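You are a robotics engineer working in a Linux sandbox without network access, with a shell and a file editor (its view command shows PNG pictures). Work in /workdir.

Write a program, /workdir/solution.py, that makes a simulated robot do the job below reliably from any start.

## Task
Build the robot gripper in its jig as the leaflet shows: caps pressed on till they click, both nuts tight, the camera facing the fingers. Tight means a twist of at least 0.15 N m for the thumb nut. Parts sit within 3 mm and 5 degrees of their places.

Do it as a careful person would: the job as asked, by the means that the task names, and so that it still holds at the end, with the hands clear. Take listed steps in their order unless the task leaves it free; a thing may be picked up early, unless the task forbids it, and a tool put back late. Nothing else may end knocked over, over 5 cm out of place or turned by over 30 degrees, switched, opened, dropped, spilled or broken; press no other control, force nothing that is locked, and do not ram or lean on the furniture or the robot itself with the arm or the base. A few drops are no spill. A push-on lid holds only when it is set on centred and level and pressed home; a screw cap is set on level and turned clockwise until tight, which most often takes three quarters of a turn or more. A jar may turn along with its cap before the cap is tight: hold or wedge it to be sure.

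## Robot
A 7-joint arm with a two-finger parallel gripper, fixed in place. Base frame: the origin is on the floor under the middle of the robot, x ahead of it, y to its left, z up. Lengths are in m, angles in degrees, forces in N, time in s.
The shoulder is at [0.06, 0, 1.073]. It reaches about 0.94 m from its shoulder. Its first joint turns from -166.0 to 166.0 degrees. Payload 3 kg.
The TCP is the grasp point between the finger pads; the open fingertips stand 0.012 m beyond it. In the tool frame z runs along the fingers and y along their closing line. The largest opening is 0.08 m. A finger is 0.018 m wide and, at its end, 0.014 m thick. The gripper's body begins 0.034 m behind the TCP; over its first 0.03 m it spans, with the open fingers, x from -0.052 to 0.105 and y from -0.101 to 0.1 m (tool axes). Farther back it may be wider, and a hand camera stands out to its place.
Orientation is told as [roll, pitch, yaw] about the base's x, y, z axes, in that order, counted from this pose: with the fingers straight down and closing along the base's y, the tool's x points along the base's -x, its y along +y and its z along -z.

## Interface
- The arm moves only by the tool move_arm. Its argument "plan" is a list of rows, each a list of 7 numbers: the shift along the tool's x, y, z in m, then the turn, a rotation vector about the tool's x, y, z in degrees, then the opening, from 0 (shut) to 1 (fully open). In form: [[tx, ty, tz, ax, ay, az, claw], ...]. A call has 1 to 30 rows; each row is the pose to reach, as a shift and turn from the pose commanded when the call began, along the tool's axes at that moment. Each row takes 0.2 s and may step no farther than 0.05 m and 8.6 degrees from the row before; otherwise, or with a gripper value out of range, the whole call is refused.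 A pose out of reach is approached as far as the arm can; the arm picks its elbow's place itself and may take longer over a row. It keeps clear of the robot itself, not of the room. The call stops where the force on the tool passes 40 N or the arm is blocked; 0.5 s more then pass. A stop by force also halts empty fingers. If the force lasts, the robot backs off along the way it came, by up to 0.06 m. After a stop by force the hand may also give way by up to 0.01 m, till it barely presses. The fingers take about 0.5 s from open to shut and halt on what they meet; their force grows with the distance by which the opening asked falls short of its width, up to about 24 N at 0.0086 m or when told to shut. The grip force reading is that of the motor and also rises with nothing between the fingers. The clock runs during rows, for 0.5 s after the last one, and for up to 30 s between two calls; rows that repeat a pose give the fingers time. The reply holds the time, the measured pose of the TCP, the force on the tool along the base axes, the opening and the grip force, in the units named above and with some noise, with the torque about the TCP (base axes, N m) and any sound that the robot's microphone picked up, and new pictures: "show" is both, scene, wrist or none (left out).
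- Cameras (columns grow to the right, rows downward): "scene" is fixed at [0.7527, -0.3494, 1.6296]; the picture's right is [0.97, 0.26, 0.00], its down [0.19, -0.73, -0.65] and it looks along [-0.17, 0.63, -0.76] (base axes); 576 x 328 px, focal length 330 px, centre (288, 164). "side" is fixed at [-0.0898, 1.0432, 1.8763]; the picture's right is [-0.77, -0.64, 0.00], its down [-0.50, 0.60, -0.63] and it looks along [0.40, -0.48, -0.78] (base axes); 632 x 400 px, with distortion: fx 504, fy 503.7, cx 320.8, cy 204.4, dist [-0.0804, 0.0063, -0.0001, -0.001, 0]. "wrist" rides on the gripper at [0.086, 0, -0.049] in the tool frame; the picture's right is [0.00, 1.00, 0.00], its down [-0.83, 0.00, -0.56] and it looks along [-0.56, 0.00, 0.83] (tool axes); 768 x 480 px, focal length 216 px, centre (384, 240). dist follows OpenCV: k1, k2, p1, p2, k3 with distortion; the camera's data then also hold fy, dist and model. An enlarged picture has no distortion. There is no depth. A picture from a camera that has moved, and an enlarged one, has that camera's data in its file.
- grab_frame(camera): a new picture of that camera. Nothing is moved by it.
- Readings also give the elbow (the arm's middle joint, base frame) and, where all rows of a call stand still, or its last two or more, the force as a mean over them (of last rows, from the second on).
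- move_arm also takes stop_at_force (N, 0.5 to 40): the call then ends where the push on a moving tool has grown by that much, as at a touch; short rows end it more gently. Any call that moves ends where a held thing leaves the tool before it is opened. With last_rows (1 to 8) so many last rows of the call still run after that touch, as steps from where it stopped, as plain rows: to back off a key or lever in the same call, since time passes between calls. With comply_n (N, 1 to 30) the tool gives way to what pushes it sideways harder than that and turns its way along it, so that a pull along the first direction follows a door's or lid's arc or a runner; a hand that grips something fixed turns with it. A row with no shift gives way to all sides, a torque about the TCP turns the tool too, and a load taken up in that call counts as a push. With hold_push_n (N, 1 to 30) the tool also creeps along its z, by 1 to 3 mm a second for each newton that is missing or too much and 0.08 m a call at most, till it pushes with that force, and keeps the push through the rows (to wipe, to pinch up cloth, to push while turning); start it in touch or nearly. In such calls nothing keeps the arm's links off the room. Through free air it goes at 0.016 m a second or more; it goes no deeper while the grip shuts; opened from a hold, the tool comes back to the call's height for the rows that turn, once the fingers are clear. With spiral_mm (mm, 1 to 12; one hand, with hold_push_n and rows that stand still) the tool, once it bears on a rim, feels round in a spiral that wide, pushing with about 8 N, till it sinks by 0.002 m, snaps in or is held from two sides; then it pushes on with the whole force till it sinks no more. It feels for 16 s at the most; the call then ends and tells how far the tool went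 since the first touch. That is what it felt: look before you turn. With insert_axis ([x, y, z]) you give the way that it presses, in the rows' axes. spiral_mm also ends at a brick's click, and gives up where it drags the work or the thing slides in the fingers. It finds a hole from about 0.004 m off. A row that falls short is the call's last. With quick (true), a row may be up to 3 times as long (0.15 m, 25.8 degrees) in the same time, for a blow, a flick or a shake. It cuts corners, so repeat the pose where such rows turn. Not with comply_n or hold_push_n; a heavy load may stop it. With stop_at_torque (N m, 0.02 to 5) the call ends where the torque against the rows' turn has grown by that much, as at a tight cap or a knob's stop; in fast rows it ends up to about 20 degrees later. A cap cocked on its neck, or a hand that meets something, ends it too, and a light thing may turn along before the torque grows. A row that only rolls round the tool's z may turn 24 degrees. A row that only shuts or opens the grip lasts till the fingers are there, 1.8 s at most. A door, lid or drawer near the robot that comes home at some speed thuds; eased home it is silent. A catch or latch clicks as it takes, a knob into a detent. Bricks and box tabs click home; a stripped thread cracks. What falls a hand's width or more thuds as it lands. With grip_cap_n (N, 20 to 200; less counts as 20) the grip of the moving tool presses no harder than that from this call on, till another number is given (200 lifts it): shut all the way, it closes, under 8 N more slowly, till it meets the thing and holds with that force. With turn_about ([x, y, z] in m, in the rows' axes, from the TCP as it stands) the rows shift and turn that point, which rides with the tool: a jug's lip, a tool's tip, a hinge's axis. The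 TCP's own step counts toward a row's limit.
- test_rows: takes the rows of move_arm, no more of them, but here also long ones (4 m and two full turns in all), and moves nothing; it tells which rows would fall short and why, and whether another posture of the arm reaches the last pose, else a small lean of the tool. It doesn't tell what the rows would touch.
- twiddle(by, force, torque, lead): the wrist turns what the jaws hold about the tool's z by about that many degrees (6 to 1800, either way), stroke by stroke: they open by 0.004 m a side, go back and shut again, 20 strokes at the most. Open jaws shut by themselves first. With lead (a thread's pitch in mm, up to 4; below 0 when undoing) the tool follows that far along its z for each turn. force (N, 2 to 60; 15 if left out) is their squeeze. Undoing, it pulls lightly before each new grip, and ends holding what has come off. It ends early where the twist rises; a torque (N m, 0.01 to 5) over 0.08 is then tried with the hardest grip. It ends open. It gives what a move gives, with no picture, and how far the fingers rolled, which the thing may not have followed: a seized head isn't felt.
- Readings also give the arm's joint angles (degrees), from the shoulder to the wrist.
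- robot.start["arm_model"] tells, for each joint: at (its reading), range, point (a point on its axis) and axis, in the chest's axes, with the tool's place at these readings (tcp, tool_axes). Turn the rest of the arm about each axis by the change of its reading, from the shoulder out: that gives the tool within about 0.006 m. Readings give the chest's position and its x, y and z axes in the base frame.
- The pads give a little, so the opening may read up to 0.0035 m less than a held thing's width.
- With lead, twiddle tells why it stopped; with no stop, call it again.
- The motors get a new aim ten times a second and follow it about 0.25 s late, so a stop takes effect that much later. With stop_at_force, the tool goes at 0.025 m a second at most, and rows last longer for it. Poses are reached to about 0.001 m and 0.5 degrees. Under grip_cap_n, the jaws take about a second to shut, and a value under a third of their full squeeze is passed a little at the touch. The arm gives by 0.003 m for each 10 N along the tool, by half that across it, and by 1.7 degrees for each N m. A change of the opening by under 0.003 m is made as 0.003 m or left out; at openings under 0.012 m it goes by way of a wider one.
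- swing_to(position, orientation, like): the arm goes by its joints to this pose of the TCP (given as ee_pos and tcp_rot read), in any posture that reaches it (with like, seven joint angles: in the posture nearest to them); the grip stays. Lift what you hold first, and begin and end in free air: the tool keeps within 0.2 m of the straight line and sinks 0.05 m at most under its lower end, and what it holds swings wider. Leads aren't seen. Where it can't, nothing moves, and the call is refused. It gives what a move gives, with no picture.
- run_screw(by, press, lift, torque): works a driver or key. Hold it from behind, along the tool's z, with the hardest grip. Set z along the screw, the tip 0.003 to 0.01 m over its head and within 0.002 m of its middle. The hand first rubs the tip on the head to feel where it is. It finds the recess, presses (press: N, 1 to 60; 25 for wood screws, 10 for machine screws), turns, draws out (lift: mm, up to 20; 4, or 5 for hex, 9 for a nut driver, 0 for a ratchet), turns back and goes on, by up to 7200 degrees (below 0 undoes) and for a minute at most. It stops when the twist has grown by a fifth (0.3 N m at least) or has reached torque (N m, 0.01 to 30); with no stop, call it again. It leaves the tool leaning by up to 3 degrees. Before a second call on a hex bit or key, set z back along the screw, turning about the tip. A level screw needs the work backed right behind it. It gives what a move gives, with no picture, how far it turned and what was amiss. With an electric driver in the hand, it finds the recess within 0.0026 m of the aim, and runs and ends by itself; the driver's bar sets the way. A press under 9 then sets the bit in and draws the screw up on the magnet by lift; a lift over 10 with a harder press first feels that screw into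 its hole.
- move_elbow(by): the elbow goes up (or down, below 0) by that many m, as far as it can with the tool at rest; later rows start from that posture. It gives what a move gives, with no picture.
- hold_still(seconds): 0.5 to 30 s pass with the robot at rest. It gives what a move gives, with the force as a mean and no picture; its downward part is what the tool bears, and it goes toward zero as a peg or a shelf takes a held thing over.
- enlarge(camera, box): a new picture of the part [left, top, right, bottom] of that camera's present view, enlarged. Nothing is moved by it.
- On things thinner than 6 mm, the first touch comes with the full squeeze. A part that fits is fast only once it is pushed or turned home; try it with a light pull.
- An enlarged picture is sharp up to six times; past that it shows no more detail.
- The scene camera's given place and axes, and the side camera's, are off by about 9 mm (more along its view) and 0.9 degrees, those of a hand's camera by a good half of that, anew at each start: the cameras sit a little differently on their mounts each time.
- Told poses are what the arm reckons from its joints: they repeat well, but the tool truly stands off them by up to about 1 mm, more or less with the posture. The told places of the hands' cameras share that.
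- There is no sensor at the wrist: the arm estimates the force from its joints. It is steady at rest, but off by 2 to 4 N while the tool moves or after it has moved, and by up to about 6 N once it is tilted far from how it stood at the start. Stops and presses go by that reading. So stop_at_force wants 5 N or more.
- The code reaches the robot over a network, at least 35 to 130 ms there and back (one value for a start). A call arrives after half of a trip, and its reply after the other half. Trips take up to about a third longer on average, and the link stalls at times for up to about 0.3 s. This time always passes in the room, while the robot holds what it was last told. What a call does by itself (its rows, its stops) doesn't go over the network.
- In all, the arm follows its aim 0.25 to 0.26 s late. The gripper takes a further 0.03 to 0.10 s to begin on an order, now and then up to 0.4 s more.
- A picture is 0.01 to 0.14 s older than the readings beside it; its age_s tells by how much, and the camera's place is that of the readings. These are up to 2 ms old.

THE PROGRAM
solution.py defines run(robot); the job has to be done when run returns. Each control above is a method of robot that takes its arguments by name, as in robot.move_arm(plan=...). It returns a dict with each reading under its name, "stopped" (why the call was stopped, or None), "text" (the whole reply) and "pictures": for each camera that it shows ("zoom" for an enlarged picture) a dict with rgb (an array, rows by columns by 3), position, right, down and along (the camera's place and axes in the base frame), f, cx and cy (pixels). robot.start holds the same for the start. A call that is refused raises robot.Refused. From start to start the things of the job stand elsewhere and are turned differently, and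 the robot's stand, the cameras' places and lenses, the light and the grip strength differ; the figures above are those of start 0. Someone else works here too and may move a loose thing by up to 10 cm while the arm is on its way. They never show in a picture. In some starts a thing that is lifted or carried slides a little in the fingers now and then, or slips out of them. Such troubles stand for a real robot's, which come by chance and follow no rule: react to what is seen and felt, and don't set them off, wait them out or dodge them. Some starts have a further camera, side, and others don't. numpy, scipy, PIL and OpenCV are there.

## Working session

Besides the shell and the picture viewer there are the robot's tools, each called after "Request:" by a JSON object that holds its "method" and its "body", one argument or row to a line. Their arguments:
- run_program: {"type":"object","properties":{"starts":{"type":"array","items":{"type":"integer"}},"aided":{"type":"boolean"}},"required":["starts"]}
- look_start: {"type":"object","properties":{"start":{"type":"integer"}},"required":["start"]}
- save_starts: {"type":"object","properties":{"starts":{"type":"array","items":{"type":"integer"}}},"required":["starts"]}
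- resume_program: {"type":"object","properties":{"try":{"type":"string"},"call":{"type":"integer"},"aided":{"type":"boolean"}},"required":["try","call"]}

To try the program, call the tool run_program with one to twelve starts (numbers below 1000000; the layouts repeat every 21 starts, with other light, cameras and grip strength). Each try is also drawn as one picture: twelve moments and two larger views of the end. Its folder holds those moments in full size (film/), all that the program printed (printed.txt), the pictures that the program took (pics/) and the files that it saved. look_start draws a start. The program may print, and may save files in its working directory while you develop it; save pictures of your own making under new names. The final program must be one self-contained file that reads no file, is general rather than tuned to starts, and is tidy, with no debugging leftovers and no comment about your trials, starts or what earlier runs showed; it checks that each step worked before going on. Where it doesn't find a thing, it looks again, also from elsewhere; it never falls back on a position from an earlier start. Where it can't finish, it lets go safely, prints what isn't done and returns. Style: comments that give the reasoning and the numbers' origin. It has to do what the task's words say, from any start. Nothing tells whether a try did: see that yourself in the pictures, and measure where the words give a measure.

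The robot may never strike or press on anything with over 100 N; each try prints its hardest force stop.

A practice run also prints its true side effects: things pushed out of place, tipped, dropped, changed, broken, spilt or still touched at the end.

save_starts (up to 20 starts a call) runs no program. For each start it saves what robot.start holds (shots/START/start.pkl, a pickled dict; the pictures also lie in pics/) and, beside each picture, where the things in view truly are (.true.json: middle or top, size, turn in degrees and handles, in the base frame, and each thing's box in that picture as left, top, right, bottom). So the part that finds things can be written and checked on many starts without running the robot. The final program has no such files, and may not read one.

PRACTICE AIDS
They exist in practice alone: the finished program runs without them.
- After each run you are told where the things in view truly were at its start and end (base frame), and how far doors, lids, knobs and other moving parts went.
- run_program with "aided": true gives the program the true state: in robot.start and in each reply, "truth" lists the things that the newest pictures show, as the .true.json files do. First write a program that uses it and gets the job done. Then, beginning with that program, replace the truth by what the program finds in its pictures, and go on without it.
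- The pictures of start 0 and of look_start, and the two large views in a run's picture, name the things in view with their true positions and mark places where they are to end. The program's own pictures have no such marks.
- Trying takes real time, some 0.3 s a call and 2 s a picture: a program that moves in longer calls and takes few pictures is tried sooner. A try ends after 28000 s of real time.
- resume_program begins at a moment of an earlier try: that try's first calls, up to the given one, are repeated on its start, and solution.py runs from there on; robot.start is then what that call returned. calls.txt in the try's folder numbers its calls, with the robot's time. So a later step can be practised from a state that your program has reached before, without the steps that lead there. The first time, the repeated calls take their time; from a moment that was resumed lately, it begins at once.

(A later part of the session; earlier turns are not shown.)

```bash
cd /workdir; ls; wc -l src/*; cat build.sh; cat src/00_head.py src/10_geom.py src/20_shapes.py
```

```text
build.sh
cal.pkl
cal0.npy
cal_a.py
dev.py
jigs.pkl
lib0.py
meas.py
mont.py
pfit.pkl
pfit.py
pics
pmodels.py
probes
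runs
shots
solution.py
src
start0
t1.py
t10.py
t2.py
t3.py
t4.py
t5.py
t6.py
t7.py
t8.py
t9.py
truth.py
v
   10 src/00_head.py
  173 src/10_geom.py
  143 src/20_shapes.py
  146 src/30_fit.py
  102 src/40_arm.py
   57 src/50_find.py
  154 src/55_parts.py
   88 src/57_kinds.py
  138 src/60_plan.py
 1011 total
#!/bin/bash
# build.sh [extra files] -> solution.py
cd /workdir; cat src/[0-8]*.py "$@" > solution.py; python -m pyflakes solution.py 2>/dev/null; python -c "import ast;ast.parse(open('solution.py').read())"; wc -l solution.py
import collections
import functools
import math

import cv2
import numpy as np
from scipy.spatial import ConvexHull
from scipy.spatial.transform import Rotation


# ---------------------------------------------------------------- poses
# Inside the program lengths are in mm and angles in degrees; a pose is a 4 x 4 matrix.

def pose(x=0.0, y=0.0, z=0.0, yaw=0.0):
    c, s = math.cos(math.radians(yaw)), math.sin(math.radians(yaw))
    return np.array([[c, -s, 0, x], [s, c, 0, y], [0, 0, 1, z], [0, 0, 0, 1.0]])


def twist(v):
    """The pose of a shift v[:3] and a rotation vector v[3:]."""
    T = np.eye(4)
    T[:3, :3] = cv2.Rodrigues(np.radians(np.asarray(v[3:6], float)))[0]
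    T[:3, 3] = v[:3]
    return T


def untwist(T):
    return np.r_[T[:3, 3], Rotation.from_matrix(T[:3, :3]).as_rotvec(degrees=True)]


def inv(T):
    out = np.eye(4)
    out[:3, :3] = T[:3, :3].T
    out[:3, 3] = -T[:3, :3].T @ T[:3, 3]
    return out


def apply(T, points):
    return np.asarray(points, float) @ T[:3, :3].T + T[:3, 3]


def wrap(angle, period=360.0):
    return (angle + period / 2) % period - period / 2


def yaw_of(T):
    return math.degrees(math.atan2(T[1, 0], T[0, 0]))


def tilt_of(T):
    return math.degrees(math.acos(np.clip(T[2, 2], -1, 1)))


def heading(angle):
    return np.array([math.cos(math.radians(angle)), math.sin(math.radians(angle))])


# ---------------------------------------------------------------- shapes
# A shape is a set of convex solids, each given by its corner points, and of rims (the edges of holes).

def ring(x, y, r, n=24, phase=0.0):
    a = np.radians(phase + np.arange(n) * 360.0 / n)
    return np.c_[x + r * np.cos(a), y + r * np.sin(a)]


def rect(x0, x1, y0, y1):
    return np.array([[x0, y0], [x1, y0], [x1, y1], [x0, y1]], float)


def rounded(outline, r):
    """A counter-clockwise convex outline with its corners rounded to radius r."""
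    outline, out = np.asarray(outline, float), []
    for k, p in enumerate(outline):
        d0, d1 = p - outline[k - 1], outline[(k + 1) % len(outline)] - p
        a0 = math.degrees(math.atan2(-d0[0], d0[1]))
        turn = (math.degrees(math.atan2(-d1[0], d1[1])) - a0) % 360
        centre = p - heading(a0 + turn / 2) * r / math.cos(math.radians(turn / 2))
        out += [centre + r * heading(a0 + turn * t) for t in np.linspace(0, 1, 6)]
    return np.array(out)


def level(outline, z):
    return np.c_[outline, np.full(len(outline), float(z))]


def prism(outline, z0, z1):
    return np.r_[level(outline, z0), level(outline, z1)]


def box(x0, x1, y0, y1, z0, z1):
    return prism(rect(x0, x1, y0, y1), z0, z1)


def rod(x, y, r, z0, z1):
    return prism(ring(x, y, r), z0, z1)


def pin(x, y, r, z0, z1, taper, bevel):
    """A rod whose last `taper` mm narrow by `bevel` mm all round."""
    return np.r_[rod(x, y, r, z0, z1 - taper), level(ring(x, y, r - bevel), z1)]


def lying_rod(r, y0, y1, z):
    return rod(0, z, r, y0, y1)[:, [0, 2, 1]]


class Shape:
    """Solids and rims, with their edges cut into samples that can be looked for in a picture."""

    def __init__(self, solids, rims=()):
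        self.colours = [colour for colour, _ in solids]
        self.solids = [np.asarray(points, float) for _, points in solids]
        self.corners = np.concatenate(self.solids + list(rims))
        self.centres = np.array([(s.min(0) + s.max(0)) / 2 for s in self.solids])
        self.radii = np.array([np.linalg.norm(s - c, axis=1).max() for s, c in zip(self.solids, self.centres)])
        self.planes, edges, first = [], [], 0
        for k, points in enumerate(self.solids):
            hull = ConvexHull(points)
            self.planes.append(np.unique(hull.equations.round(5), axis=0))
            normals = hull.equations[:, :3]
            for i, neighbours in enumerate(hull.neighbors):
                for corner, j in enumerate(neighbours):
                    if j > i and normals[i] @ normals[j] < 0.9999:
                        a, b = np.delete(hull.simplices[i], corner) + first
                        edges.append((a, b, k, normals[i], normals[j]))
            first += len(points)
        for rim in rims:
            for i, p in enumerate(rim):
                j = (i + 1) % len(rim)
                inward = np.cross([0, 0, 1], rim[j] - p)
                edges.append((first + i, first + j, -1, np.array([0, 0, 1.0]), inward / np.linalg.norm(inward)))
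            first += len(rim)
        self._sample(*(np.array(column) for column in zip(*edges)))

    def _sample(self, a, b, owner, n1, n2):
        length = np.linalg.norm(self.corners[b] - self.corners[a], axis=1)
        step = np.clip(np.ptp(self.corners, axis=0).max() / 90, 0.5, 1.5)
        count = np.maximum(1, np.round(length / step)).astype(int)
        e = np.repeat(np.arange(len(a)), count)
        t = (np.concatenate([np.arange(n) for n in count]) + 0.5) / count[e]
        a, b, owner, n1, n2 = a[e], b[e], owner[e], n1[e], n2[e]
        along = self.corners[b] - self.corners[a]
        points = self.corners[a] + along * t[:, None]
        # Where two solids join flush, or one is sunk in the other, there is no edge to be seen.
        cos = (n1 * n2).sum(1, keepdims=True)
        sin = np.sqrt(np.maximum(1 - cos ** 2, 1e-6))
        covered1 = self.contains(points + 0.1 * n1 - 0.1 * (n2 - cos * n1) / sin)
        covered2 = self.contains(points + 0.1 * n2 - 0.1 * (n1 - cos * n2) / sin)
        crease = (covered1 ^ covered2) & self.contains(points + 0.1 * (n1 + n2))
        keep = (owner < 0) | ~(covered1 | covered2) | crease
        self.ends, self.share, self.owner = np.c_[a, b][keep], t[keep], owner[keep]
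        self.points, self.tangents = points[keep], (along / length[e, None])[keep]
        self.n1, self.n2, self.crease = n1[keep], n2[keep], crease[keep]
        self.sharp = cos[keep, 0] < 0.8      # flatter edges belong to a round face and show only in outline

    def contains(self, points, margin=0.0):
        inside = np.zeros(len(points), bool)
        for planes, centre, radius in zip(self.planes, self.centres, self.radii):
            near = np.flatnonzero(((points - centre) ** 2).sum(1) < (radius + margin) ** 2)
            inside[near] |= (points[near] @ planes[:, :3].T + planes[:, 3]).max(1) < margin
        return inside

    def hides(self, eye, points, margin):
        """Which points does this shape, grown by margin, hide from the eye?"""
        rays = points - eye
        reach = np.linalg.norm(rays, axis=1)
        rays = rays / reach[:, None]
        offsets = self.centres - eye
        near = (offsets ** 2).sum(1) - (rays @ offsets.T) ** 2 < (self.radii + abs(margin)) ** 2
        hidden = np.zeros(len(points), bool)
        for k in np.flatnonzero(near.any(0)):
            if self.colours[k] == "clear":
                continue
            i = np.flatnonzero(near[:, k] & ~hidden)
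            planes = self.planes[k]
            slope = rays[i] @ planes[:, :3].T
            cut = (margin - planes[:, :3] @ eye - planes[:, 3]) / np.where(np.abs(slope) < 1e-9, 1e-9, slope)
            enter = np.where(slope <= -1e-9, cut, 0).max(1)
            leave = np.where(slope > -1e-9, cut, np.inf).min(1)
            hidden[i] = (enter < leave) & (enter < reach[i] - 0.3 - 3 * max(margin, 0))
        return hidden


# ---------------------------------------------------------------- the kit
# All sizes were measured from close pictures of the parts. The jig's axes: origin on the table between the two
# gear pivots, y toward the fingertips, x toward the orange side. A part's origin lies in its underside.

LINK = 55.0                                  # from a link's pivot to its pin
LINK_ANGLE = 50.0                            # the angle at which the jig's cradles hold the right-hand links
GEAR_PIVOT, GUIDE_PIVOT = (18.0, 0.0), (10.0, 34.0)
STUD = (42.5, -22.0)
JIG_PINS = ((-40.0, -50.0), (42.0, -50.0))
SLOT = (22.9, 82.7)                          # the middle of a finger's T-slot, from its first hole


def mirrored(points, side):
    return np.asarray(points, float) * (side, 1, 1)


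def jig_shape():
    solids = [("grey", box(-83.9, 83.9, -101, 148.8, 0, 8.3)), ("grey", box(-15.9, 15.9, 22, 42, 8.3, 31.4))]
    for side, (x, y) in zip((-1, 1), JIG_PINS):
        solids += [("grey", box(x - 7.85, x + 7.85, -57.7, 3.7, 8.3, 31.4)),
                   ("steel", pin(x, y, 3, 31.4, 40.8, 2.2, 1.1)),
                   ("grey", mirrored(box(27.25, 38.75, 116.4, 133.7, 8.3, 63), side))]
        for pivot in (GEAR_PIVOT, GUIDE_PIVOT):
            cradle = [box(-5.8, 5.8, -12.2, 12.2, 8.3, 52.8)]
            cradle += [np.r_[box(-5.2, 5.2, 7.75 * s, 12.2 * s, 52.8, 58.1),
                             level(rect(-5.2, 5.2, 8.6 * s, 11.3 * s), 59.3)] for s in (-1, 1)]
            T = pose(*pivot, 0, LINK_ANGLE) @ pose(53.05)
            solids += [("grey", mirrored(apply(T, points), side)) for points in cradle]
    return Shape(solids)


def plate_outline(back):
    return rounded([(-50.95, back), (50.95, back), (50.95, 2), (21, 44.9), (-21, 44.9), (-50.95, 2)], 5.35)


def frame_shape():
    solids = [("black", prism(plate_outline(-60), 0, 8)), ("black", box(-15.6, 15.6, -59.4, -50.75, 8, 29.6)),
              ("steel", lying_rod(12.1, -73.9, -59.4, 16.3)), ("steel", lying_rod(15.95, -81.6, -73.9, 16.3))]
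    for side in (-1, 1):
        for x, y in (GEAR_PIVOT, GUIDE_PIVOT):
            solids += [("black", rod(side * x, y, 6.95, 8, 21.4)), ("steel", pin(side * x, y, 3, 21.4, 49, 2.2, 1.15))]
        x, y = STUD
        solids += [("steel", rod(side * x, y, 4.95, 8, 42)), ("steel", pin(side * x, y, 2.45, 42, 59, 1.4, 1))]
    holes = [level(ring(x, y, 3.4, 8, 22.5), 8) for x, y in JIG_PINS]
    return Shape(solids, holes + [level(rect(-12.4, 28.4, -40.4, -19.6), 8)])


def servo_shape():
    case = np.r_[level(rect(-18.8, 18.8, -8.85, 8.85), 0), box(-19.8, 19.8, -9.85, 9.85, 1.5, 37.75)]
    shaft = np.r_[box(7, 13, -3, 3, 39.3, 48.5), level(rect(8, 12, -2, 2), 50.1)]
    return Shape([("black", case), ("black", box(-25.8, 25.8, -8.8, 8.8, 26.5, 29)),
                  ("black", rod(10, 0, 6.85, 37.75, 39.3)), ("yellow", shaft)])


def teeth(colour, angles, root, pitch, height):
    """Teeth of module 2 that reach 1.8 mm past the pitch circle."""
    flank = np.array([(root - 1, 1.8), (pitch, 1.2), (pitch + 1.8, 0.48)])
    return [(colour, apply(pose(yaw=a), prism(np.r_[flank, flank * (1, -1)], 0, height))) for a in angles]


def pinion_shape():
    solids = [("yellow", rod(0, 0, 9.5, 0, 9.9)), ("yellow", rod(0, 0, 8, 9.9, 18.7))]
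    return Shape(solids + teeth("yellow", range(0, 360, 30), 9.5, 12, 8.6), [level(rect(-3.3, 3.3, -3.3, 3.3), 18.7)])


def link_shape(colour, tooth_angles=()):
    solids = [(colour, prism(np.r_[ring(0, 0, 6.95), ring(LINK, 0, 6.95)], 0, 9.75)),
              (colour, rod(0, 0, 7.03, 9.75, 20)), ("steel", pin(LINK, 0, 4, 9.75, 27, 2.1, 1.2))]
    if tooth_angles:
        solids += [(colour, rod(0, 0, 15.4, 0, 9.75))] + teeth(colour, tooth_angles, 15.4, 18, 9.5)
    return Shape(solids, [level(ring(0, 0, 3.15), 20)])


def finger_shape(colour, side):
    """The blue finger (side 1) or its mirror image, the orange one (side -1)."""
    solids = [prism(np.r_[ring(0, 0, 8), ring(8, 34, 8)], 0, 10),
              prism(np.r_[ring(8, 34, 8), ring(21.3, 66.1, 8)], 0, 10),
              box(13.4, 29.15, 65.8, 99.5, 0, 2.8), box(13.4, 20, 65.8, 99.5, 2.8, 16.9)]
    for end, s in ((65.8, -1), (99.5, 1)):
        solids += [box(20, 26, end, SLOT[1] + 9.3 * s, 2.8, 16.9), box(26, 29.15, end, SLOT[1] + 5.4 * s, 2.8, 16.9)]
    holes = [level(ring(side * x, y, 4.6, 8, 22.5), 10) for x, y in ((0, 0), (8, 34))]
    return Shape([(colour, mirrored(points, side)) for points in solids], holes)


def pad_shape():
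    """The origin is under the middle of the T-foot; the ribbed red face looks along -x."""
    foot = np.r_[box(-2.5, 2.5, -9, 9, 1.8, 18.2), box(-1.65, 1.65, -8.15, 8.15, 0, 20)]
    ribs = [("red", box(-13.7, -12.8, y - 1.1, y + 1.1, 1, 19)) for y in np.linspace(-12.3, 12.3, 6)]
    return Shape([("red", box(-12.8, -7, -15.7, 15.7, 0.3, 19.7)), ("black", box(-7, -2.5, -4.1, 4.1, 0, 20)),
                  ("black", foot)] + ribs)


def cap_shape():
    return Shape([("black", np.r_[rod(0, 0, 7.97, 0, 10.8), level(ring(0, 0, 7.65), 11.55),
                                  level(ring(0, 0, 6.9), 11.9)])])


def cover_shape():
    holes = [level(ring(side * x, y, r, 8, 22.5), 5.9) for side in (-1, 1)
             for (x, y), r in ((GEAR_PIVOT, 3.9), (GUIDE_PIVOT, 3.9), (STUD, 3.3))]
    return Shape([("clear", prism(plate_outline(-42), 0, 5.9)), ("black", box(-12.8, 12.8, 8.2, 25.85, 5.9, 19.85))],
                 holes + [level(rect(-6.4, 6.4, 12.65, 21.4), 19.85)])


def camera_shape():
    """The lens looks along y."""
    case = [level(rounded(rect(-14.95 + inset, 14.95 - inset, -9 + inset, 9 - inset), 2.02 - inset), z)
            for inset, rise in ((2, 0), (1, 0.27), (0.27, 1), (0, 2)) for z in (11.85 + rise, 36.1 - rise)]
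    peg = np.r_[level(rect(-5.2, 5.2, -3.1, 3.1), 0), box(-6, 6, -4, 4, 1.5, 11.85)]
    return Shape([("teal", np.concatenate(case)), ("black", lying_rod(7.9, 9, 14.8, 24.1)), ("black", peg)])


def nut_shape():
    wheel = np.r_[rod(0, 0, 10.8, 3.9, 12.7), rod(0, 0, 10.1, 3.2, 13.5)]
    return Shape([("yellow", wheel), ("yellow", rod(0, 0, 6.3, 0, 3.2))], [level(ring(0, 0, 2.7), 13.5)])


def holder_shape():
    """A small stand that is screwed to the table and takes no part in the job."""
    return Shape([("grey", box(-34.9, 34.9, -19.85, 19.85, 0, 7.55)), ("grey", box(-13.95, 13.95, -10.9, 10.9, 7.55, 21.7))],
                 [level(rect(-6.6, 6.6, -4.6, 4.6), 21.7)])


def board_shape(width):
    """A sheet 297 mm high (A3 or A4) that leans back by 30 degrees; the origin is under its lower edge."""
    strips = [box(-width / 2, width / 2, 0, 2, z, z + 27) for z in range(0, 297, 27)]
    return Shape([("white", apply(twist([0, 0, 6, -30, 0, 0]), strip)) for strip in strips])


def spool_shape():
    return Shape([("black", rod(0, 0, 100, z, z + 4)) for z in (0, 64, 128)] + [("white", rod(0, 0, 90, 4, 128))])


@functools.lru_cache(maxsize=64)
def jaws_shape(width):
    """The robot's own fingers at this opening, in the tool's axes."""
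    tip = [np.r_[level(rect(-8.75, 8.75, 0, 8.15), -5.45), level(rect(-5.75, 5.75, 0, 10.9), 12)],
           np.r_[level(rect(-9.85, 9.85, 8.15, 14.2), -5.45), level(rect(-5.8, 5.8, 10.9, 14.95), 12)],
           np.r_[level(rect(-9.85, 9.85, 8.15, 14.2), -5.45), level(rect(-10.15, 10.15, 19.2, 27.9), -26)]]
    return Shape([(colour, (points + (0, width / 2, 0)) * (1, side, 1))
                  for side in (-1, 1) for colour, points in zip(("black", "grey", "grey"), tip)])
```

```bash
cd /workdir; cat src/30_fit.py src/40_arm.py
```

```text
# ---------------------------------------------------------------- fitting shapes to pictures

class Picture:
    """A picture of the hand's camera, with the tool's pose, the camera's pose and the jaws' opening at that moment."""

    def __init__(self, data, tool, mount, width):
        self.rgb, self.f, self.cx, self.cy = data["rgb"], data["f"], data["cx"] - 0.5, data["cy"] - 0.5
        self.tool, self.camera, self.width = tool, tool @ mount, width
        self.size = np.array(self.rgb.shape[1::-1])
        self._blurred = {}

    def blurred(self, sigma):
        """The picture with its shadows lifted (black parts have edges too) and blurred by about sigma pixels."""
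        step = max(0, round(2 * math.log2(max(sigma, 0.1))))
        if step not in self._blurred:
            lifted = np.sqrt((self.rgb.astype(np.float32) + 8) / 263)
            self._blurred[step] = cv2.GaussianBlur(lifted, (0, 0), 0.9 * 2 ** (step / 2))
        return self._blurred[step]

    def pixels(self, seen):
        """Where points given in the camera's axes lie in the picture."""
        return seen[..., :2] * (self.f / np.maximum(seen[..., 2:], 1.0)) + (self.cx, self.cy)

    def project(self, points):
        return self.pixels(apply(inv(self.camera), points))

    def on_level(self, u, v, z):
        """Where the rays through these pixels meet the height z."""
        rays = np.stack([u - self.cx, v - self.cy, self.f + 0 * u], -1) @ self.camera[:3, :3].T
        return self.camera[:3, 3] + rays * (z - self.camera[2, 3]) / np.minimum(rays[..., 2:], -1.0)

    def inside(self, uv, margin=0.0):
        return ((uv >= margin) & (uv <= self.size - 1 - margin)).all(-1)


def sample(image, uv):
    """The image's colours at an array of positions."""
    flat = uv.reshape(-1, 2).astype(np.float32)
    grid = np.r_[flat, np.zeros((-len(flat) % 1024, 2), np.float32)].reshape(-1, 1024, 2)
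    out = cv2.remap(image, grid, None, cv2.INTER_LINEAR, borderMode=cv2.BORDER_REPLICATE)
    return out.reshape(grid.shape[0] * 1024, -1)[:len(flat)].reshape(*uv.shape[:-1], -1)


class Edges:
    """The edge samples of a shape that a picture should show. T and the blockers' poses are in the camera's axes."""

    def __init__(self, picture, shape, T, blockers=(), most=700):
        eye = inv(T)[:3, 3]
        view = eye - shape.points
        view /= np.linalg.norm(view, axis=1, keepdims=True)
        a, b = (shape.n1 * view).sum(1), (shape.n2 * view).sum(1)
        i = np.flatnonzero(np.where(shape.sharp, np.maximum(a, b) > 0.05, a * b < 0))
        seen = apply(T, shape.points[i])
        i = i[(seen[:, 2] > 20) & picture.inside(picture.pixels(seen), 4)]
        i = i[~shape.hides(eye, shape.points[i], -0.03)]
        for other, U in blockers:
            back = inv(U)
            i = i[~other.hides(back[:3, 3], apply(back @ T, shape.points[i]), 0.3)]
        if len(i) > most:
            i = i[np.linspace(0, len(i) - 1, most).astype(int)]
        self.picture, self.T, self.points = picture, T, shape.points[i]
        self.outline = (a * b < 0)[i] & ~shape.crease[i]
        self.tangents = shape.tangents[i]
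        self.aim(T)

    def aim(self, T):
        seen = apply(T, self.points)
        self.uv = self.picture.pixels(seen)
        along = self.picture.pixels(seen + 0.1 * self.tangents @ T[:3, :3].T) - self.uv
        self.along = along / np.maximum(np.linalg.norm(along, axis=1, keepdims=True), 1e-9)
        self.across = self.along[:, ::-1] * (1, -1)
        self.scale = self.picture.f / float(np.median(seen[:, 2])) if len(seen) else 1.0     # pixels per mm

    def match(self, reach):
        """Look across each sample, up to reach mm, for the nearest clear step in colour."""
        span = max(reach * self.scale, 2.5)
        step = max(span / 10, 0.8)
        n = int(span / step) + 2
        offsets = np.arange(-n, n + 1) * step
        line = self.uv[:, None] + offsets[:, None] * self.across[:, None]
        image = self.picture.blurred(step * 0.8)
        profile = sum(sample(image, line + side * 1.8 * step * self.along[:, None]) for side in (-1, 0, 1)) / 3
        slope = np.linalg.norm(profile[:, 2:] - profile[:, :-2], axis=2)
        mid, rows = slope[:, 1:-1], np.arange(len(slope))
        floor = max(0.008, 2.0 * float(np.percentile(slope, 25)))
        peak = (mid >= slope[:, :-2]) & (mid > slope[:, 2:]) & (mid > floor)
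        score = peak * np.sqrt(mid) * np.exp(-0.7 * (offsets[2:-2] / span) ** 2)
        k = score.argmax(1)
        left, top, right = slope[rows, k], slope[rows, k + 1], slope[rows, k + 2]
        shift = offsets[k + 2] + step * np.clip(0.5 * (right - left) / np.maximum(2 * top - left - right, 1e-9), -1, 1)
        self.found = self.uv + shift[:, None] * self.across
        self.weight = peak[rows, k] * np.clip(top / (floor + 0.04), 0, 1) * np.where(self.outline, 1.0, 0.5)

    def misses(self, T):
        """By how many mm each sample misses the step that was found for it."""
        return ((self.picture.pixels(apply(T, self.points)) - self.found) * self.across).sum(1) / self.scale


class Fit:
    """Moves shapes until their edges lie on the pictures' edges.

    sights: (picture, shape, place, blockers), where place(x) is the shape's pose in the camera's axes.
    spread: how far each of the unknowns x may be from zero. reaches: the search widths in mm, wide to narrow.
    Results: x, its standard error, and support: the share of the outline that was found where it should be.
    """

    def __init__(self, sights, spread, reaches=(2.0, 1.2, 0.7, 0.45), start=None):
        spread = np.asarray(spread, float)
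        free = np.flatnonzero(spread > 0)
        x = np.zeros(len(spread)) if start is None else np.array(start, float)
        prior = np.diag(1 / spread[free] ** 2)
        normal, self.support, self.count = prior, 0.0, 0
        every = [None] * len(sights)
        for reach in reaches:
            for k, (picture, shape, place, blockers) in enumerate(sights):
                T = place(x)
                if every[k] is None or np.abs(untwist(inv(every[k].T) @ T)).max() > 1.5:
                    every[k] = Edges(picture, shape, T, blockers)
                every[k].aim(T)
            self.seen = [(edges, sight[2]) for edges, sight in zip(every, sights) if len(edges.points) > 5]
            if not self.seen:
                break
            for edges, _ in self.seen:
                edges.match(reach)
            weight = np.concatenate([edges.weight for edges, _ in self.seen])
            width = np.concatenate([np.full(len(edges.points), max(reach / 3, 0.7 / edges.scale))
                                    for edges, _ in self.seen])
            base = self._misses(x)
            slopes = np.stack([(self._misses(x + 0.01 * np.eye(len(x))[k]) - base) / 0.01 for k in free], 1)
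            move = np.zeros(len(free))
            for _ in range(6):
                # Neighbouring samples err alike, so each counts as only a part of a measurement.
                w = 0.3 * weight / width ** 2 / (1 + ((base + slopes @ move) / width) ** 2) ** 2
                normal = slopes.T @ (w[:, None] * slopes) + prior
                move = -np.linalg.solve(normal, slopes.T @ (w * base) + prior @ x[free])
            x[free] += move
            outline = np.concatenate([edges.outline for edges, _ in self.seen])
            hit = (weight > 0) & (np.abs(self._misses(x)) < np.maximum(0.3, 1.4 * width))
            self.support, self.count = float(hit[outline].sum() / max(outline.sum(), 1)), int(hit.sum())
        self.x, self.error = x, np.zeros(len(x))
        self.error[free] = np.sqrt(np.diag(np.linalg.inv(normal)))

    def _misses(self, x):
        return np.concatenate([edges.misses(place(x)) for edges, place in self.seen])


# ---------------------------------------------------------------- the arm and its camera

DOWN = np.diag([-1.0, 1, -1, 1])             # fingers straight down, the camera on the -x side
SHOULDER = np.array([60.0, 0, 1073])
TIP = 11.8                                   # from the TCP to the fingertips, found by touching the table


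def tool_pose(x, y, z, yaw, pitch=0.0):
    """With a positive pitch the camera's side of the hand is raised."""
    return pose(x, y, z, yaw) @ twist([0, 0, 0, 0, pitch, 0]) @ DOWN


def shifted(T, x=0.0, y=0.0, z=0.0):
    return pose(x, y, z) @ T


def azimuth(point):
    return math.degrees(math.atan2(point[1] - SHOULDER[1], point[0] - SHOULDER[0]))


def unpack(T):
    """A tool pose as place, lean (a level rotation vector) and yaw counted from the way out from the shoulder.

    The last joint has its dead sector near -135 degrees, so the yaw runs from there and no blend crosses it.
    """
    axis = np.cross([0, 0, 1], -T[:3, 2])
    lean = axis / max(np.linalg.norm(axis), 1e-9) * tilt_of(T @ DOWN)
    yaw = yaw_of(twist([0, 0, 0, *-lean]) @ T @ DOWN) - azimuth(T[:3, 3])
    return np.r_[T[:3, 3], lean[:2], wrap(yaw - 45) + 45]


def pack(v):
    return twist([*v[:5], 0]) @ pose(yaw=v[5] + azimuth(v)) @ DOWN


def between(A, B, step=44.0, turn=7.5):
    """The poses on the way from A to B, spaced to stay under the limits for a row."""
    a, b = unpack(A), unpack(B)
    angle = np.linalg.norm(b[3:5] - a[3:5]) + abs(b[5] + azimuth(b) - a[5] - azimuth(a))
    n = max(1, math.ceil(np.linalg.norm(b[:3] - a[:3]) / step), math.ceil(angle / turn))
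    yaws = np.linspace(a[5] + azimuth(a), b[5] + azimuth(b), n + 1)
    return [pack([*v[:5], yaw - azimuth(v)]) for v, yaw in zip(np.linspace(a, b, n + 1), yaws)][1:]


def told_pose(data):
    T = np.eye(4)
    u, _, vt = np.linalg.svd(np.stack([data["right"], data["down"], data["along"]], 1))
    T[:3, :3], T[:3, 3] = u @ vt, 1000 * np.asarray(data["position"])
    return T


class Arm:
    """Moves the tool to poses in the base frame and takes pictures with the hand's camera."""

    def __init__(self, robot):
        self.robot = robot
        self.note(robot.start)
        self.opening = min(self.width, 80.0)
        self.lens = robot.start["pictures"]["wrist"]
        self.told_mount = inv(self.T) @ told_pose(self.lens)
        self.mount = self.told_mount

    def note(self, reply):
        self.reply, self.stopped = reply, reply.get("stopped")
        self.T = np.eye(4)
        self.T[:3, :3] = Rotation.from_euler("xyz", reply["tcp_rot"], degrees=True).as_matrix() @ DOWN[:3, :3]
        self.T[:3, 3] = 1000 * np.asarray(reply["ee_pos"])
        self.width, self.force = 1000 * reply["width"], np.array(reply["wrist_force"])

    def rows(self, poses):
        steps = [untwist(inv(self.T) @ T) for T in poses]
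        return [[float(v) for v in (*(s[:3] / 1000), *s[3:], self.opening / 80)] for s in steps]

    def follow(self, poses, **options):
        """Rows count from the measured pose, which takes out the arm's standing error. False if stopped."""
        for first in range(0, len(poses), 22):       # 22 rows turn by less than half a turn
            self.note(self.robot.move_arm(plan=self.rows(poses[first:first + 22]), **options))
            if self.stopped:
                return False
        return True

    def go(self, T, step=44.0, **options):
        return self.follow(between(self.T, T, step), **options)

    def grip(self, opening):
        self.opening = float(np.clip(opening, 0, 80))
        self.follow([self.T])

    def look(self, points=None):
        """A picture that is enlarged as far as it can be with all these points in it."""
        whole = Picture(self.lens, self.T, self.mount, self.width)
        low, high = np.zeros(2), whole.size
        if points is not None:
            uv = np.clip(whole.project(points), low, high)
            low, high = uv.min(0), uv.max(0)
        half = whole.size / 2 * np.clip(((high - low) / whole.size).max(), 1 / 6, 1)    # sharp up to six times
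        middle = np.clip((low + high) / 2, half, whole.size - half)
        reply = self.robot.enlarge(camera="wrist", box=[float(v) for v in (*(middle - half), *(middle + half))])
        self.last_look = reply
        return Picture(reply["pictures"]["zoom"], self.T, self.mount, self.width)
```

```bash
cd /workdir; cat src/50_find.py src/55_parts.py
```

```text
# ---------------------------------------------------------------- finding things

JIG = jig_shape()


def find_jig(picture, table):
    """The jig's pose in a picture from above, or None. Rectangles of its plate's size are tried in turn."""
    step, half = 2.0, 300
    centre = picture.on_level(picture.cx, 0.7 * picture.cy, table)[:2]
    (x0, y0, _), (x1, y1, top) = JIG.solids[0].min(0), JIG.solids[0].max(0)
    w, h = round((x1 - x0) / 2 / step), round((y1 - y0) / 2 / step)
    axis = (np.arange(2 * half) - half) * step
    uv = picture.project(level(np.stack(np.meshgrid(axis, axis), -1).reshape(-1, 2) + centre, table + top))
    plan = np.c_[sample(picture.blurred(1), uv).mean(1), picture.inside(uv)].reshape(2 * half, -1, 2)
    guesses = []
    for yaw in range(0, 180, 3):
        turned = cv2.warpAffine(plan, cv2.getRotationMatrix2D((half, half), yaw, 1), plan.shape[:2])
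        slopes = np.array([cv2.Sobel(turned[..., 0], -1, *order) for order in ((1, 0), (0, 1))])
        slopes *= turned[..., 1] / (np.hypot(*slopes) + 0.04)
        long, short = (np.sqrt(cv2.dilate(np.abs(cv2.blur(s * np.abs(s), size)), np.ones((3, 3))))
                       for s, size in zip(slopes, ((1, 2 * h), (2 * w, 1))))
        score = sum(np.roll(long, s * w, 1) + np.roll(short, s * h, 0) for s in (-1, 1))
        for _ in range(4):
            v, u = np.unravel_index(score.argmax(), score.shape)
            guesses.append((score[v, u], pose(*centre, table, yaw) @ pose(axis[u], axis[v])))
            score[max(v - 8, 0):v + 9, max(u - 8, 0):u + 9] = 0
    view, best = inv(picture.camera), (0.6, None)        # the jig itself gets 0.7 or more, other things up to 0.55
    for _, plate in sorted(guesses, key=lambda guess: -guess[0])[:20]:
        for flip in (0, 180):
            T = plate @ pose(yaw=flip) @ pose(0, -(y0 + y1) / 2)
            fit = Fit([(picture, JIG, lambda x: view @ T @ twist(x), ())], [8, 8, 10, 0.5, 0.5, 4], (6, 4, 2.5, 1.5))
            if fit.support > best[0] and fit.count > 200:
                best = fit.support, T @ twist(fit.x)
    return best[1]


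def find_jaws(picture, mount):
    """A first correction of the camera's mount, which may be a centimetre off, from a picture of the fingers."""
    sights = [(picture, jaws_shape(round(picture.width, 1)), lambda x: inv(mount @ twist(x)), ())]
    starts = [(x, y, z, 0, 0, 0) for x in range(-12, 13, 4) for y in range(-12, 13, 4) for z in range(-12, 13, 6)]
    fits = [Fit(sights, [20, 20, 20, 0, 0, 0.5], (3, 1.5, 0.7), start) for start in starts]
    return mount @ twist(max(fits, key=lambda fit: fit.count).x)


def calibrate(mount, jig, views, close):
    """The camera's mount and the jig's pose that agree with views of the jig and a close one of the fingers."""
    def seen(k):                             # each view also gets an error of the arm's own, x[10 + 6 k:]
        back = inv(views[k].tool) @ jig
        return lambda x: inv(twist(x[10 + 6 * k:16 + 6 * k]) @ mount @ twist(x[:6])) @ back @ pose(*x[6:10])

    sights = [(view, JIG, seen(k), [(jaws_shape(round(view.width)), inv(mount))]) for k, view in enumerate(views)]
    sights.append((close, jaws_shape(round(close.width, 1)), lambda x: inv(mount @ twist(x[:6])), ()))
    spread = [2, 2, 2, 0.7, 0.7, 0.7, 5, 5, 8, 1] + [0.3, 0.3, 0.3, 0.06, 0.06, 0.06] * len(views)
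    fit = Fit(sights, spread, (5, 4, 3, 2, 1.2, 0.7, 0.45, 0.45))
    return mount @ twist(fit.x[:6]), jig @ pose(*fit.x[6:10]), fit.support


# Hues of the parts once the table is taken as white; they stay within some 5 degrees in any light.
HUES = {"red": 3, "orange": 22, "yellow": 44, "green": 128, "teal": 187, "blue": 219}
TELLING = ["black", *HUES]
BENCH = rect(-600, 600, -200, 500)           # the table top in the jig's axes
FIXTURES = [(board_shape(420), (-40, 250), 16), (board_shape(210), (360, 220), 20),
            (spool_shape(), (-456, 370), 0), (holder_shape(), (-405, 0), 0)]


def find_fixture(pictures, shape, near, swing):
    """A fixture's pose within 0.1 m and `swing` degrees of `near`, or None: the strongest outlines, then a fit."""
    shifts = level(np.stack(np.meshgrid(*[np.arange(-100, 101, 4.0)] * 2), -1).reshape(-1, 2), 0)
    best = 0.5, None
    for picture in pictures:
        view = inv(picture.camera)
        blockers = [(jaws_shape(round(picture.width)), view @ picture.tool)]
        if picture.inside(picture.project(apply(near, shape.corners))).mean() < 0.9:
            continue
        edges = Edges(picture, shape, view @ near, blockers, 240)
        points, across = edges.points[edges.outline], edges.across[edges.outline]
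        gap, guesses = max(3 * edges.scale, 1.5), []
        for yaw in range(-swing, swing + 1, 2):
            uv = picture.project(apply(near @ pose(yaw=yaw), points) + shifts[:, None])
            step = np.subtract(*(sample(picture.blurred(gap / 3), uv + s * gap * across) for s in (-1, 1)))
            score = np.minimum(np.linalg.norm(step, axis=2), 0.08).sum(1)
            guesses += [(score[k], shifted(near @ pose(yaw=yaw), *shifts[k])) for k in np.argsort(-score)[:6]]
        for _, T in sorted(guesses, key=lambda guess: -guess[0])[:6]:
            fit = Fit([(picture, shape, lambda x: view @ T @ pose(*x), blockers)], [10, 10, 0, swing], (6, 4, 2))
            if fit.support > best[0]:
                best = fit.support, T @ pose(*fit.x)
    return best[1]


def paint(size, project, eye, shape, T):
    """An image that tells for each pixel which of the shape's solids shows there, counted from 1."""
    image = np.zeros(size[::-1], np.uint8)
    away = apply(T, shape.centres) - eye
    for k in np.argsort(-np.linalg.norm(away * (0.5, 0.5, 1), axis=1)):
        outline = np.clip(project(apply(T, shape.solids[k])), -2000, 2000)
        cv2.fillConvexPoly(image, cv2.convexHull((16 * outline).astype(np.int32)), int(k + 1), shift=4)
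    return image


class Colours:
    """A picture shrunk to about a pixel a millimetre and sorted into the telling colours.

    What lies off the table or behind a known thing of a like colour counts neither for nor against a part.
    """

    def __init__(self, picture, jig, known):
        self.picture, self.eye, self.table = picture, picture.camera[:3, 3], jig[2, 3]
        distance = np.linalg.norm(picture.on_level(picture.cx, picture.cy, self.table) - self.eye)
        self.shrink = min(1.0, 1.2 * distance / picture.f)
        self.scale = self.shrink * picture.f / distance
        small = cv2.resize(picture.rgb, None, fx=self.shrink, fy=self.shrink, interpolation=cv2.INTER_AREA)
        size = small.shape[1::-1]
        grid = np.stack(np.meshgrid(*(np.arange(n) for n in size)), -1).reshape(-1, 2)
        spots = apply(inv(jig), self.on_level(grid, self.table)).reshape(*small.shape)
        bench = ((spots[..., :2] > BENCH.min(0) + 2) & (spots[..., :2] < BENCH.max(0) - 2)).all(-1)
        open_ = {colour: bench.copy() for colour in TELLING}
        for shape, T in known:
            if apply(inv(picture.camera) @ T, shape.corners)[:, 2].min() > 5:
                hidden = grow(paint(size, self.project, self.eye, shape, T) > 0, 1.5 * self.scale)
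                for colour in TELLING:
                    if colour == "black" or colour in shape.colours or "white" in shape.colours:
                        open_[colour] &= ~hidden
        bare = small[open_["black"]] if open_["black"].sum() > 100 else small.reshape(-1, 3)
        white = np.median(bare[bare.sum(1) >= np.median(bare.sum(1))], axis=0)
        hue, purity, light = cv2.split(cv2.cvtColor((small / white).astype(np.float32), cv2.COLOR_RGB2HSV))
        around = cv2.morphologyEx(light, cv2.MORPH_CLOSE, np.ones((round(35 * self.scale),) * 2))
        off = np.array([np.abs(wrap(hue - h)) for h in HUES.values()])
        coloured = (purity > 0.3) & (purity * light > 0.11) & (off.min(0) < 18)
        shows = {colour: coloured & (off.argmin(0) == k) for k, colour in enumerate(HUES)}
        shows["black"] = ~coloured & (light < 0.6 * np.clip(around, 0.72, 1))     # black is 0.2 to 0.45 of the table
        self.open = {colour: open_[colour].astype(np.float32) for colour in TELLING}
        self.shows = {colour: shows[colour] * self.open[colour] for colour in TELLING}

    def project(self, points):
        return (self.picture.project(points) + 0.5) * self.shrink - 0.5

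    def on_level(self, uv, z):
        return self.picture.on_level(*((np.asarray(uv) + 0.5) / self.shrink - 0.5).T, z)

    def blobs(self, colour):
        """Centre, size and area of each patch of a colour."""
        joined = cv2.morphologyEx(self.shows[colour].astype(np.uint8), cv2.MORPH_CLOSE, np.ones((3, 3)))
        _, _, stats, centres = cv2.connectedComponentsWithStats(joined)
        return [(c, s[2:4], s[4]) for c, s in zip(centres[1:], stats[1:]) if s[4] > 25 * self.scale ** 2]

    def area(self, kind, T):
        """How many pixels of its telling colour a part at this pose shows."""
        shift = 150 - self.project(apply(T, kind.middle))
        which = paint((300, 300), lambda points: self.project(points) + shift, self.eye, kind.shape, T)
        return (np.array(["", *kind.shape.colours]) == kind.colour)[which].sum()

    def match(self, kind, T, blob_size):
        """Slides the look of a part at pose T over a blob: how well it agrees at best (0 to 1), and at which pose."""
        uv = self.project(apply(T, kind.shape.corners))
        margin = round(6 * self.scale)
        corner = np.floor(uv.min(0)).astype(int) - margin
        size = np.ceil(uv.max(0)).astype(int) + margin - corner
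        which = paint(size, lambda points: self.project(points) - corner, self.eye, kind.shape, T)
        names = np.array(["clear", *kind.shape.colours])
        looks = {colour: (names == colour)[which] for colour in TELLING if colour in names}
        rim = grow(np.any(list(looks.values()), axis=0), margin) & ~grow((names != "clear")[which], 1)
        slack = np.maximum(blob_size - np.ptp(uv, axis=0), 0).astype(int) // 2 + round(14 * self.scale)

        def slide(image, look):
            window = cv2.warpAffine(image, np.c_[np.eye(2), slack - corner], tuple(size + 2 * slack))
            return cv2.matchTemplate(window, look.astype(np.float32), cv2.TM_CCORR)

        agreed = sum(slide(self.shows[colour], look) for colour, look in looks.items())
        due = sum(slide(self.open[colour], look) for colour, look in looks.items())
        whole = sum(look.sum() for look in looks.values())
        score = agreed / (due + 0.3 * (whole - due) + slide(self.shows[kind.colour], rim) + 1)
        v, u = np.unravel_index(score.argmax(), score.shape)
        middle = apply(T, kind.middle)
        moved = self.on_level(self.project(middle) + (u, v) - slack, middle[2])
        return float(score[v, u]), shifted(T, *(moved - middle))


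def grow(mask, pixels):
    size = 2 * max(1, round(pixels)) + 1
    return cv2.dilate(mask.astype(np.uint8), cv2.getStructuringElement(cv2.MORPH_ELLIPSE, (size, size))) > 0


def find_parts(picture, jig, known, kinds):
    """(score, kind, pose) of whatever stands on the table in this picture and looks like one of these kinds."""
    known = known + [(jaws_shape(round(picture.width)), picture.tool)]
    colours, view, found = Colours(picture, jig, known), inv(picture.camera), []
    blockers = [(shape, view @ T) for shape, T in known]
    for kind in kinds:
        for centre, size, area in colours.blobs(kind.colour):
            spot = pose(*colours.on_level(centre, colours.table + kind.middle[2])[:2], colours.table)
            guesses = [spot @ pose(yaw=yaw) @ pose(*-kind.middle[:2]) for yaw in range(0, kind.period or 1, 10)]
            areas = [colours.area(kind, T) for T in guesses[::9]]
            if not 0.35 * min(areas) < area < 2.6 * max(areas):      # half hidden, or touching its twin
                continue
            matches = [colours.match(kind, T, size) for T in guesses]
            scores = np.array([score for score, _ in matches])
            peaks = (scores >= np.roll(scores, 1)) & (scores >= np.roll(scores, -1)) & (scores > 0.45)
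            for k in sorted(np.flatnonzero(peaks), key=lambda k: -scores[k])[:4]:
                T = matches[k][1]
                fit = Fit([(picture, kind.shape, lambda x: view @ T @ about(kind.middle, pose(*x)), blockers)],
                          [4, 4, 0, 8 * bool(kind.period)], (4, 3, 2, 1.2) if kind.period else (2, 1.2))
                T = T @ about(kind.middle, pose(*fit.x))
                found.append((colours.match(kind, T, 0)[0] * fit.support, kind, T))
    return found


def about(point, T):
    """The motion T, made about this point."""
    return pose(*point) @ T @ pose(*-np.asarray(point))
```

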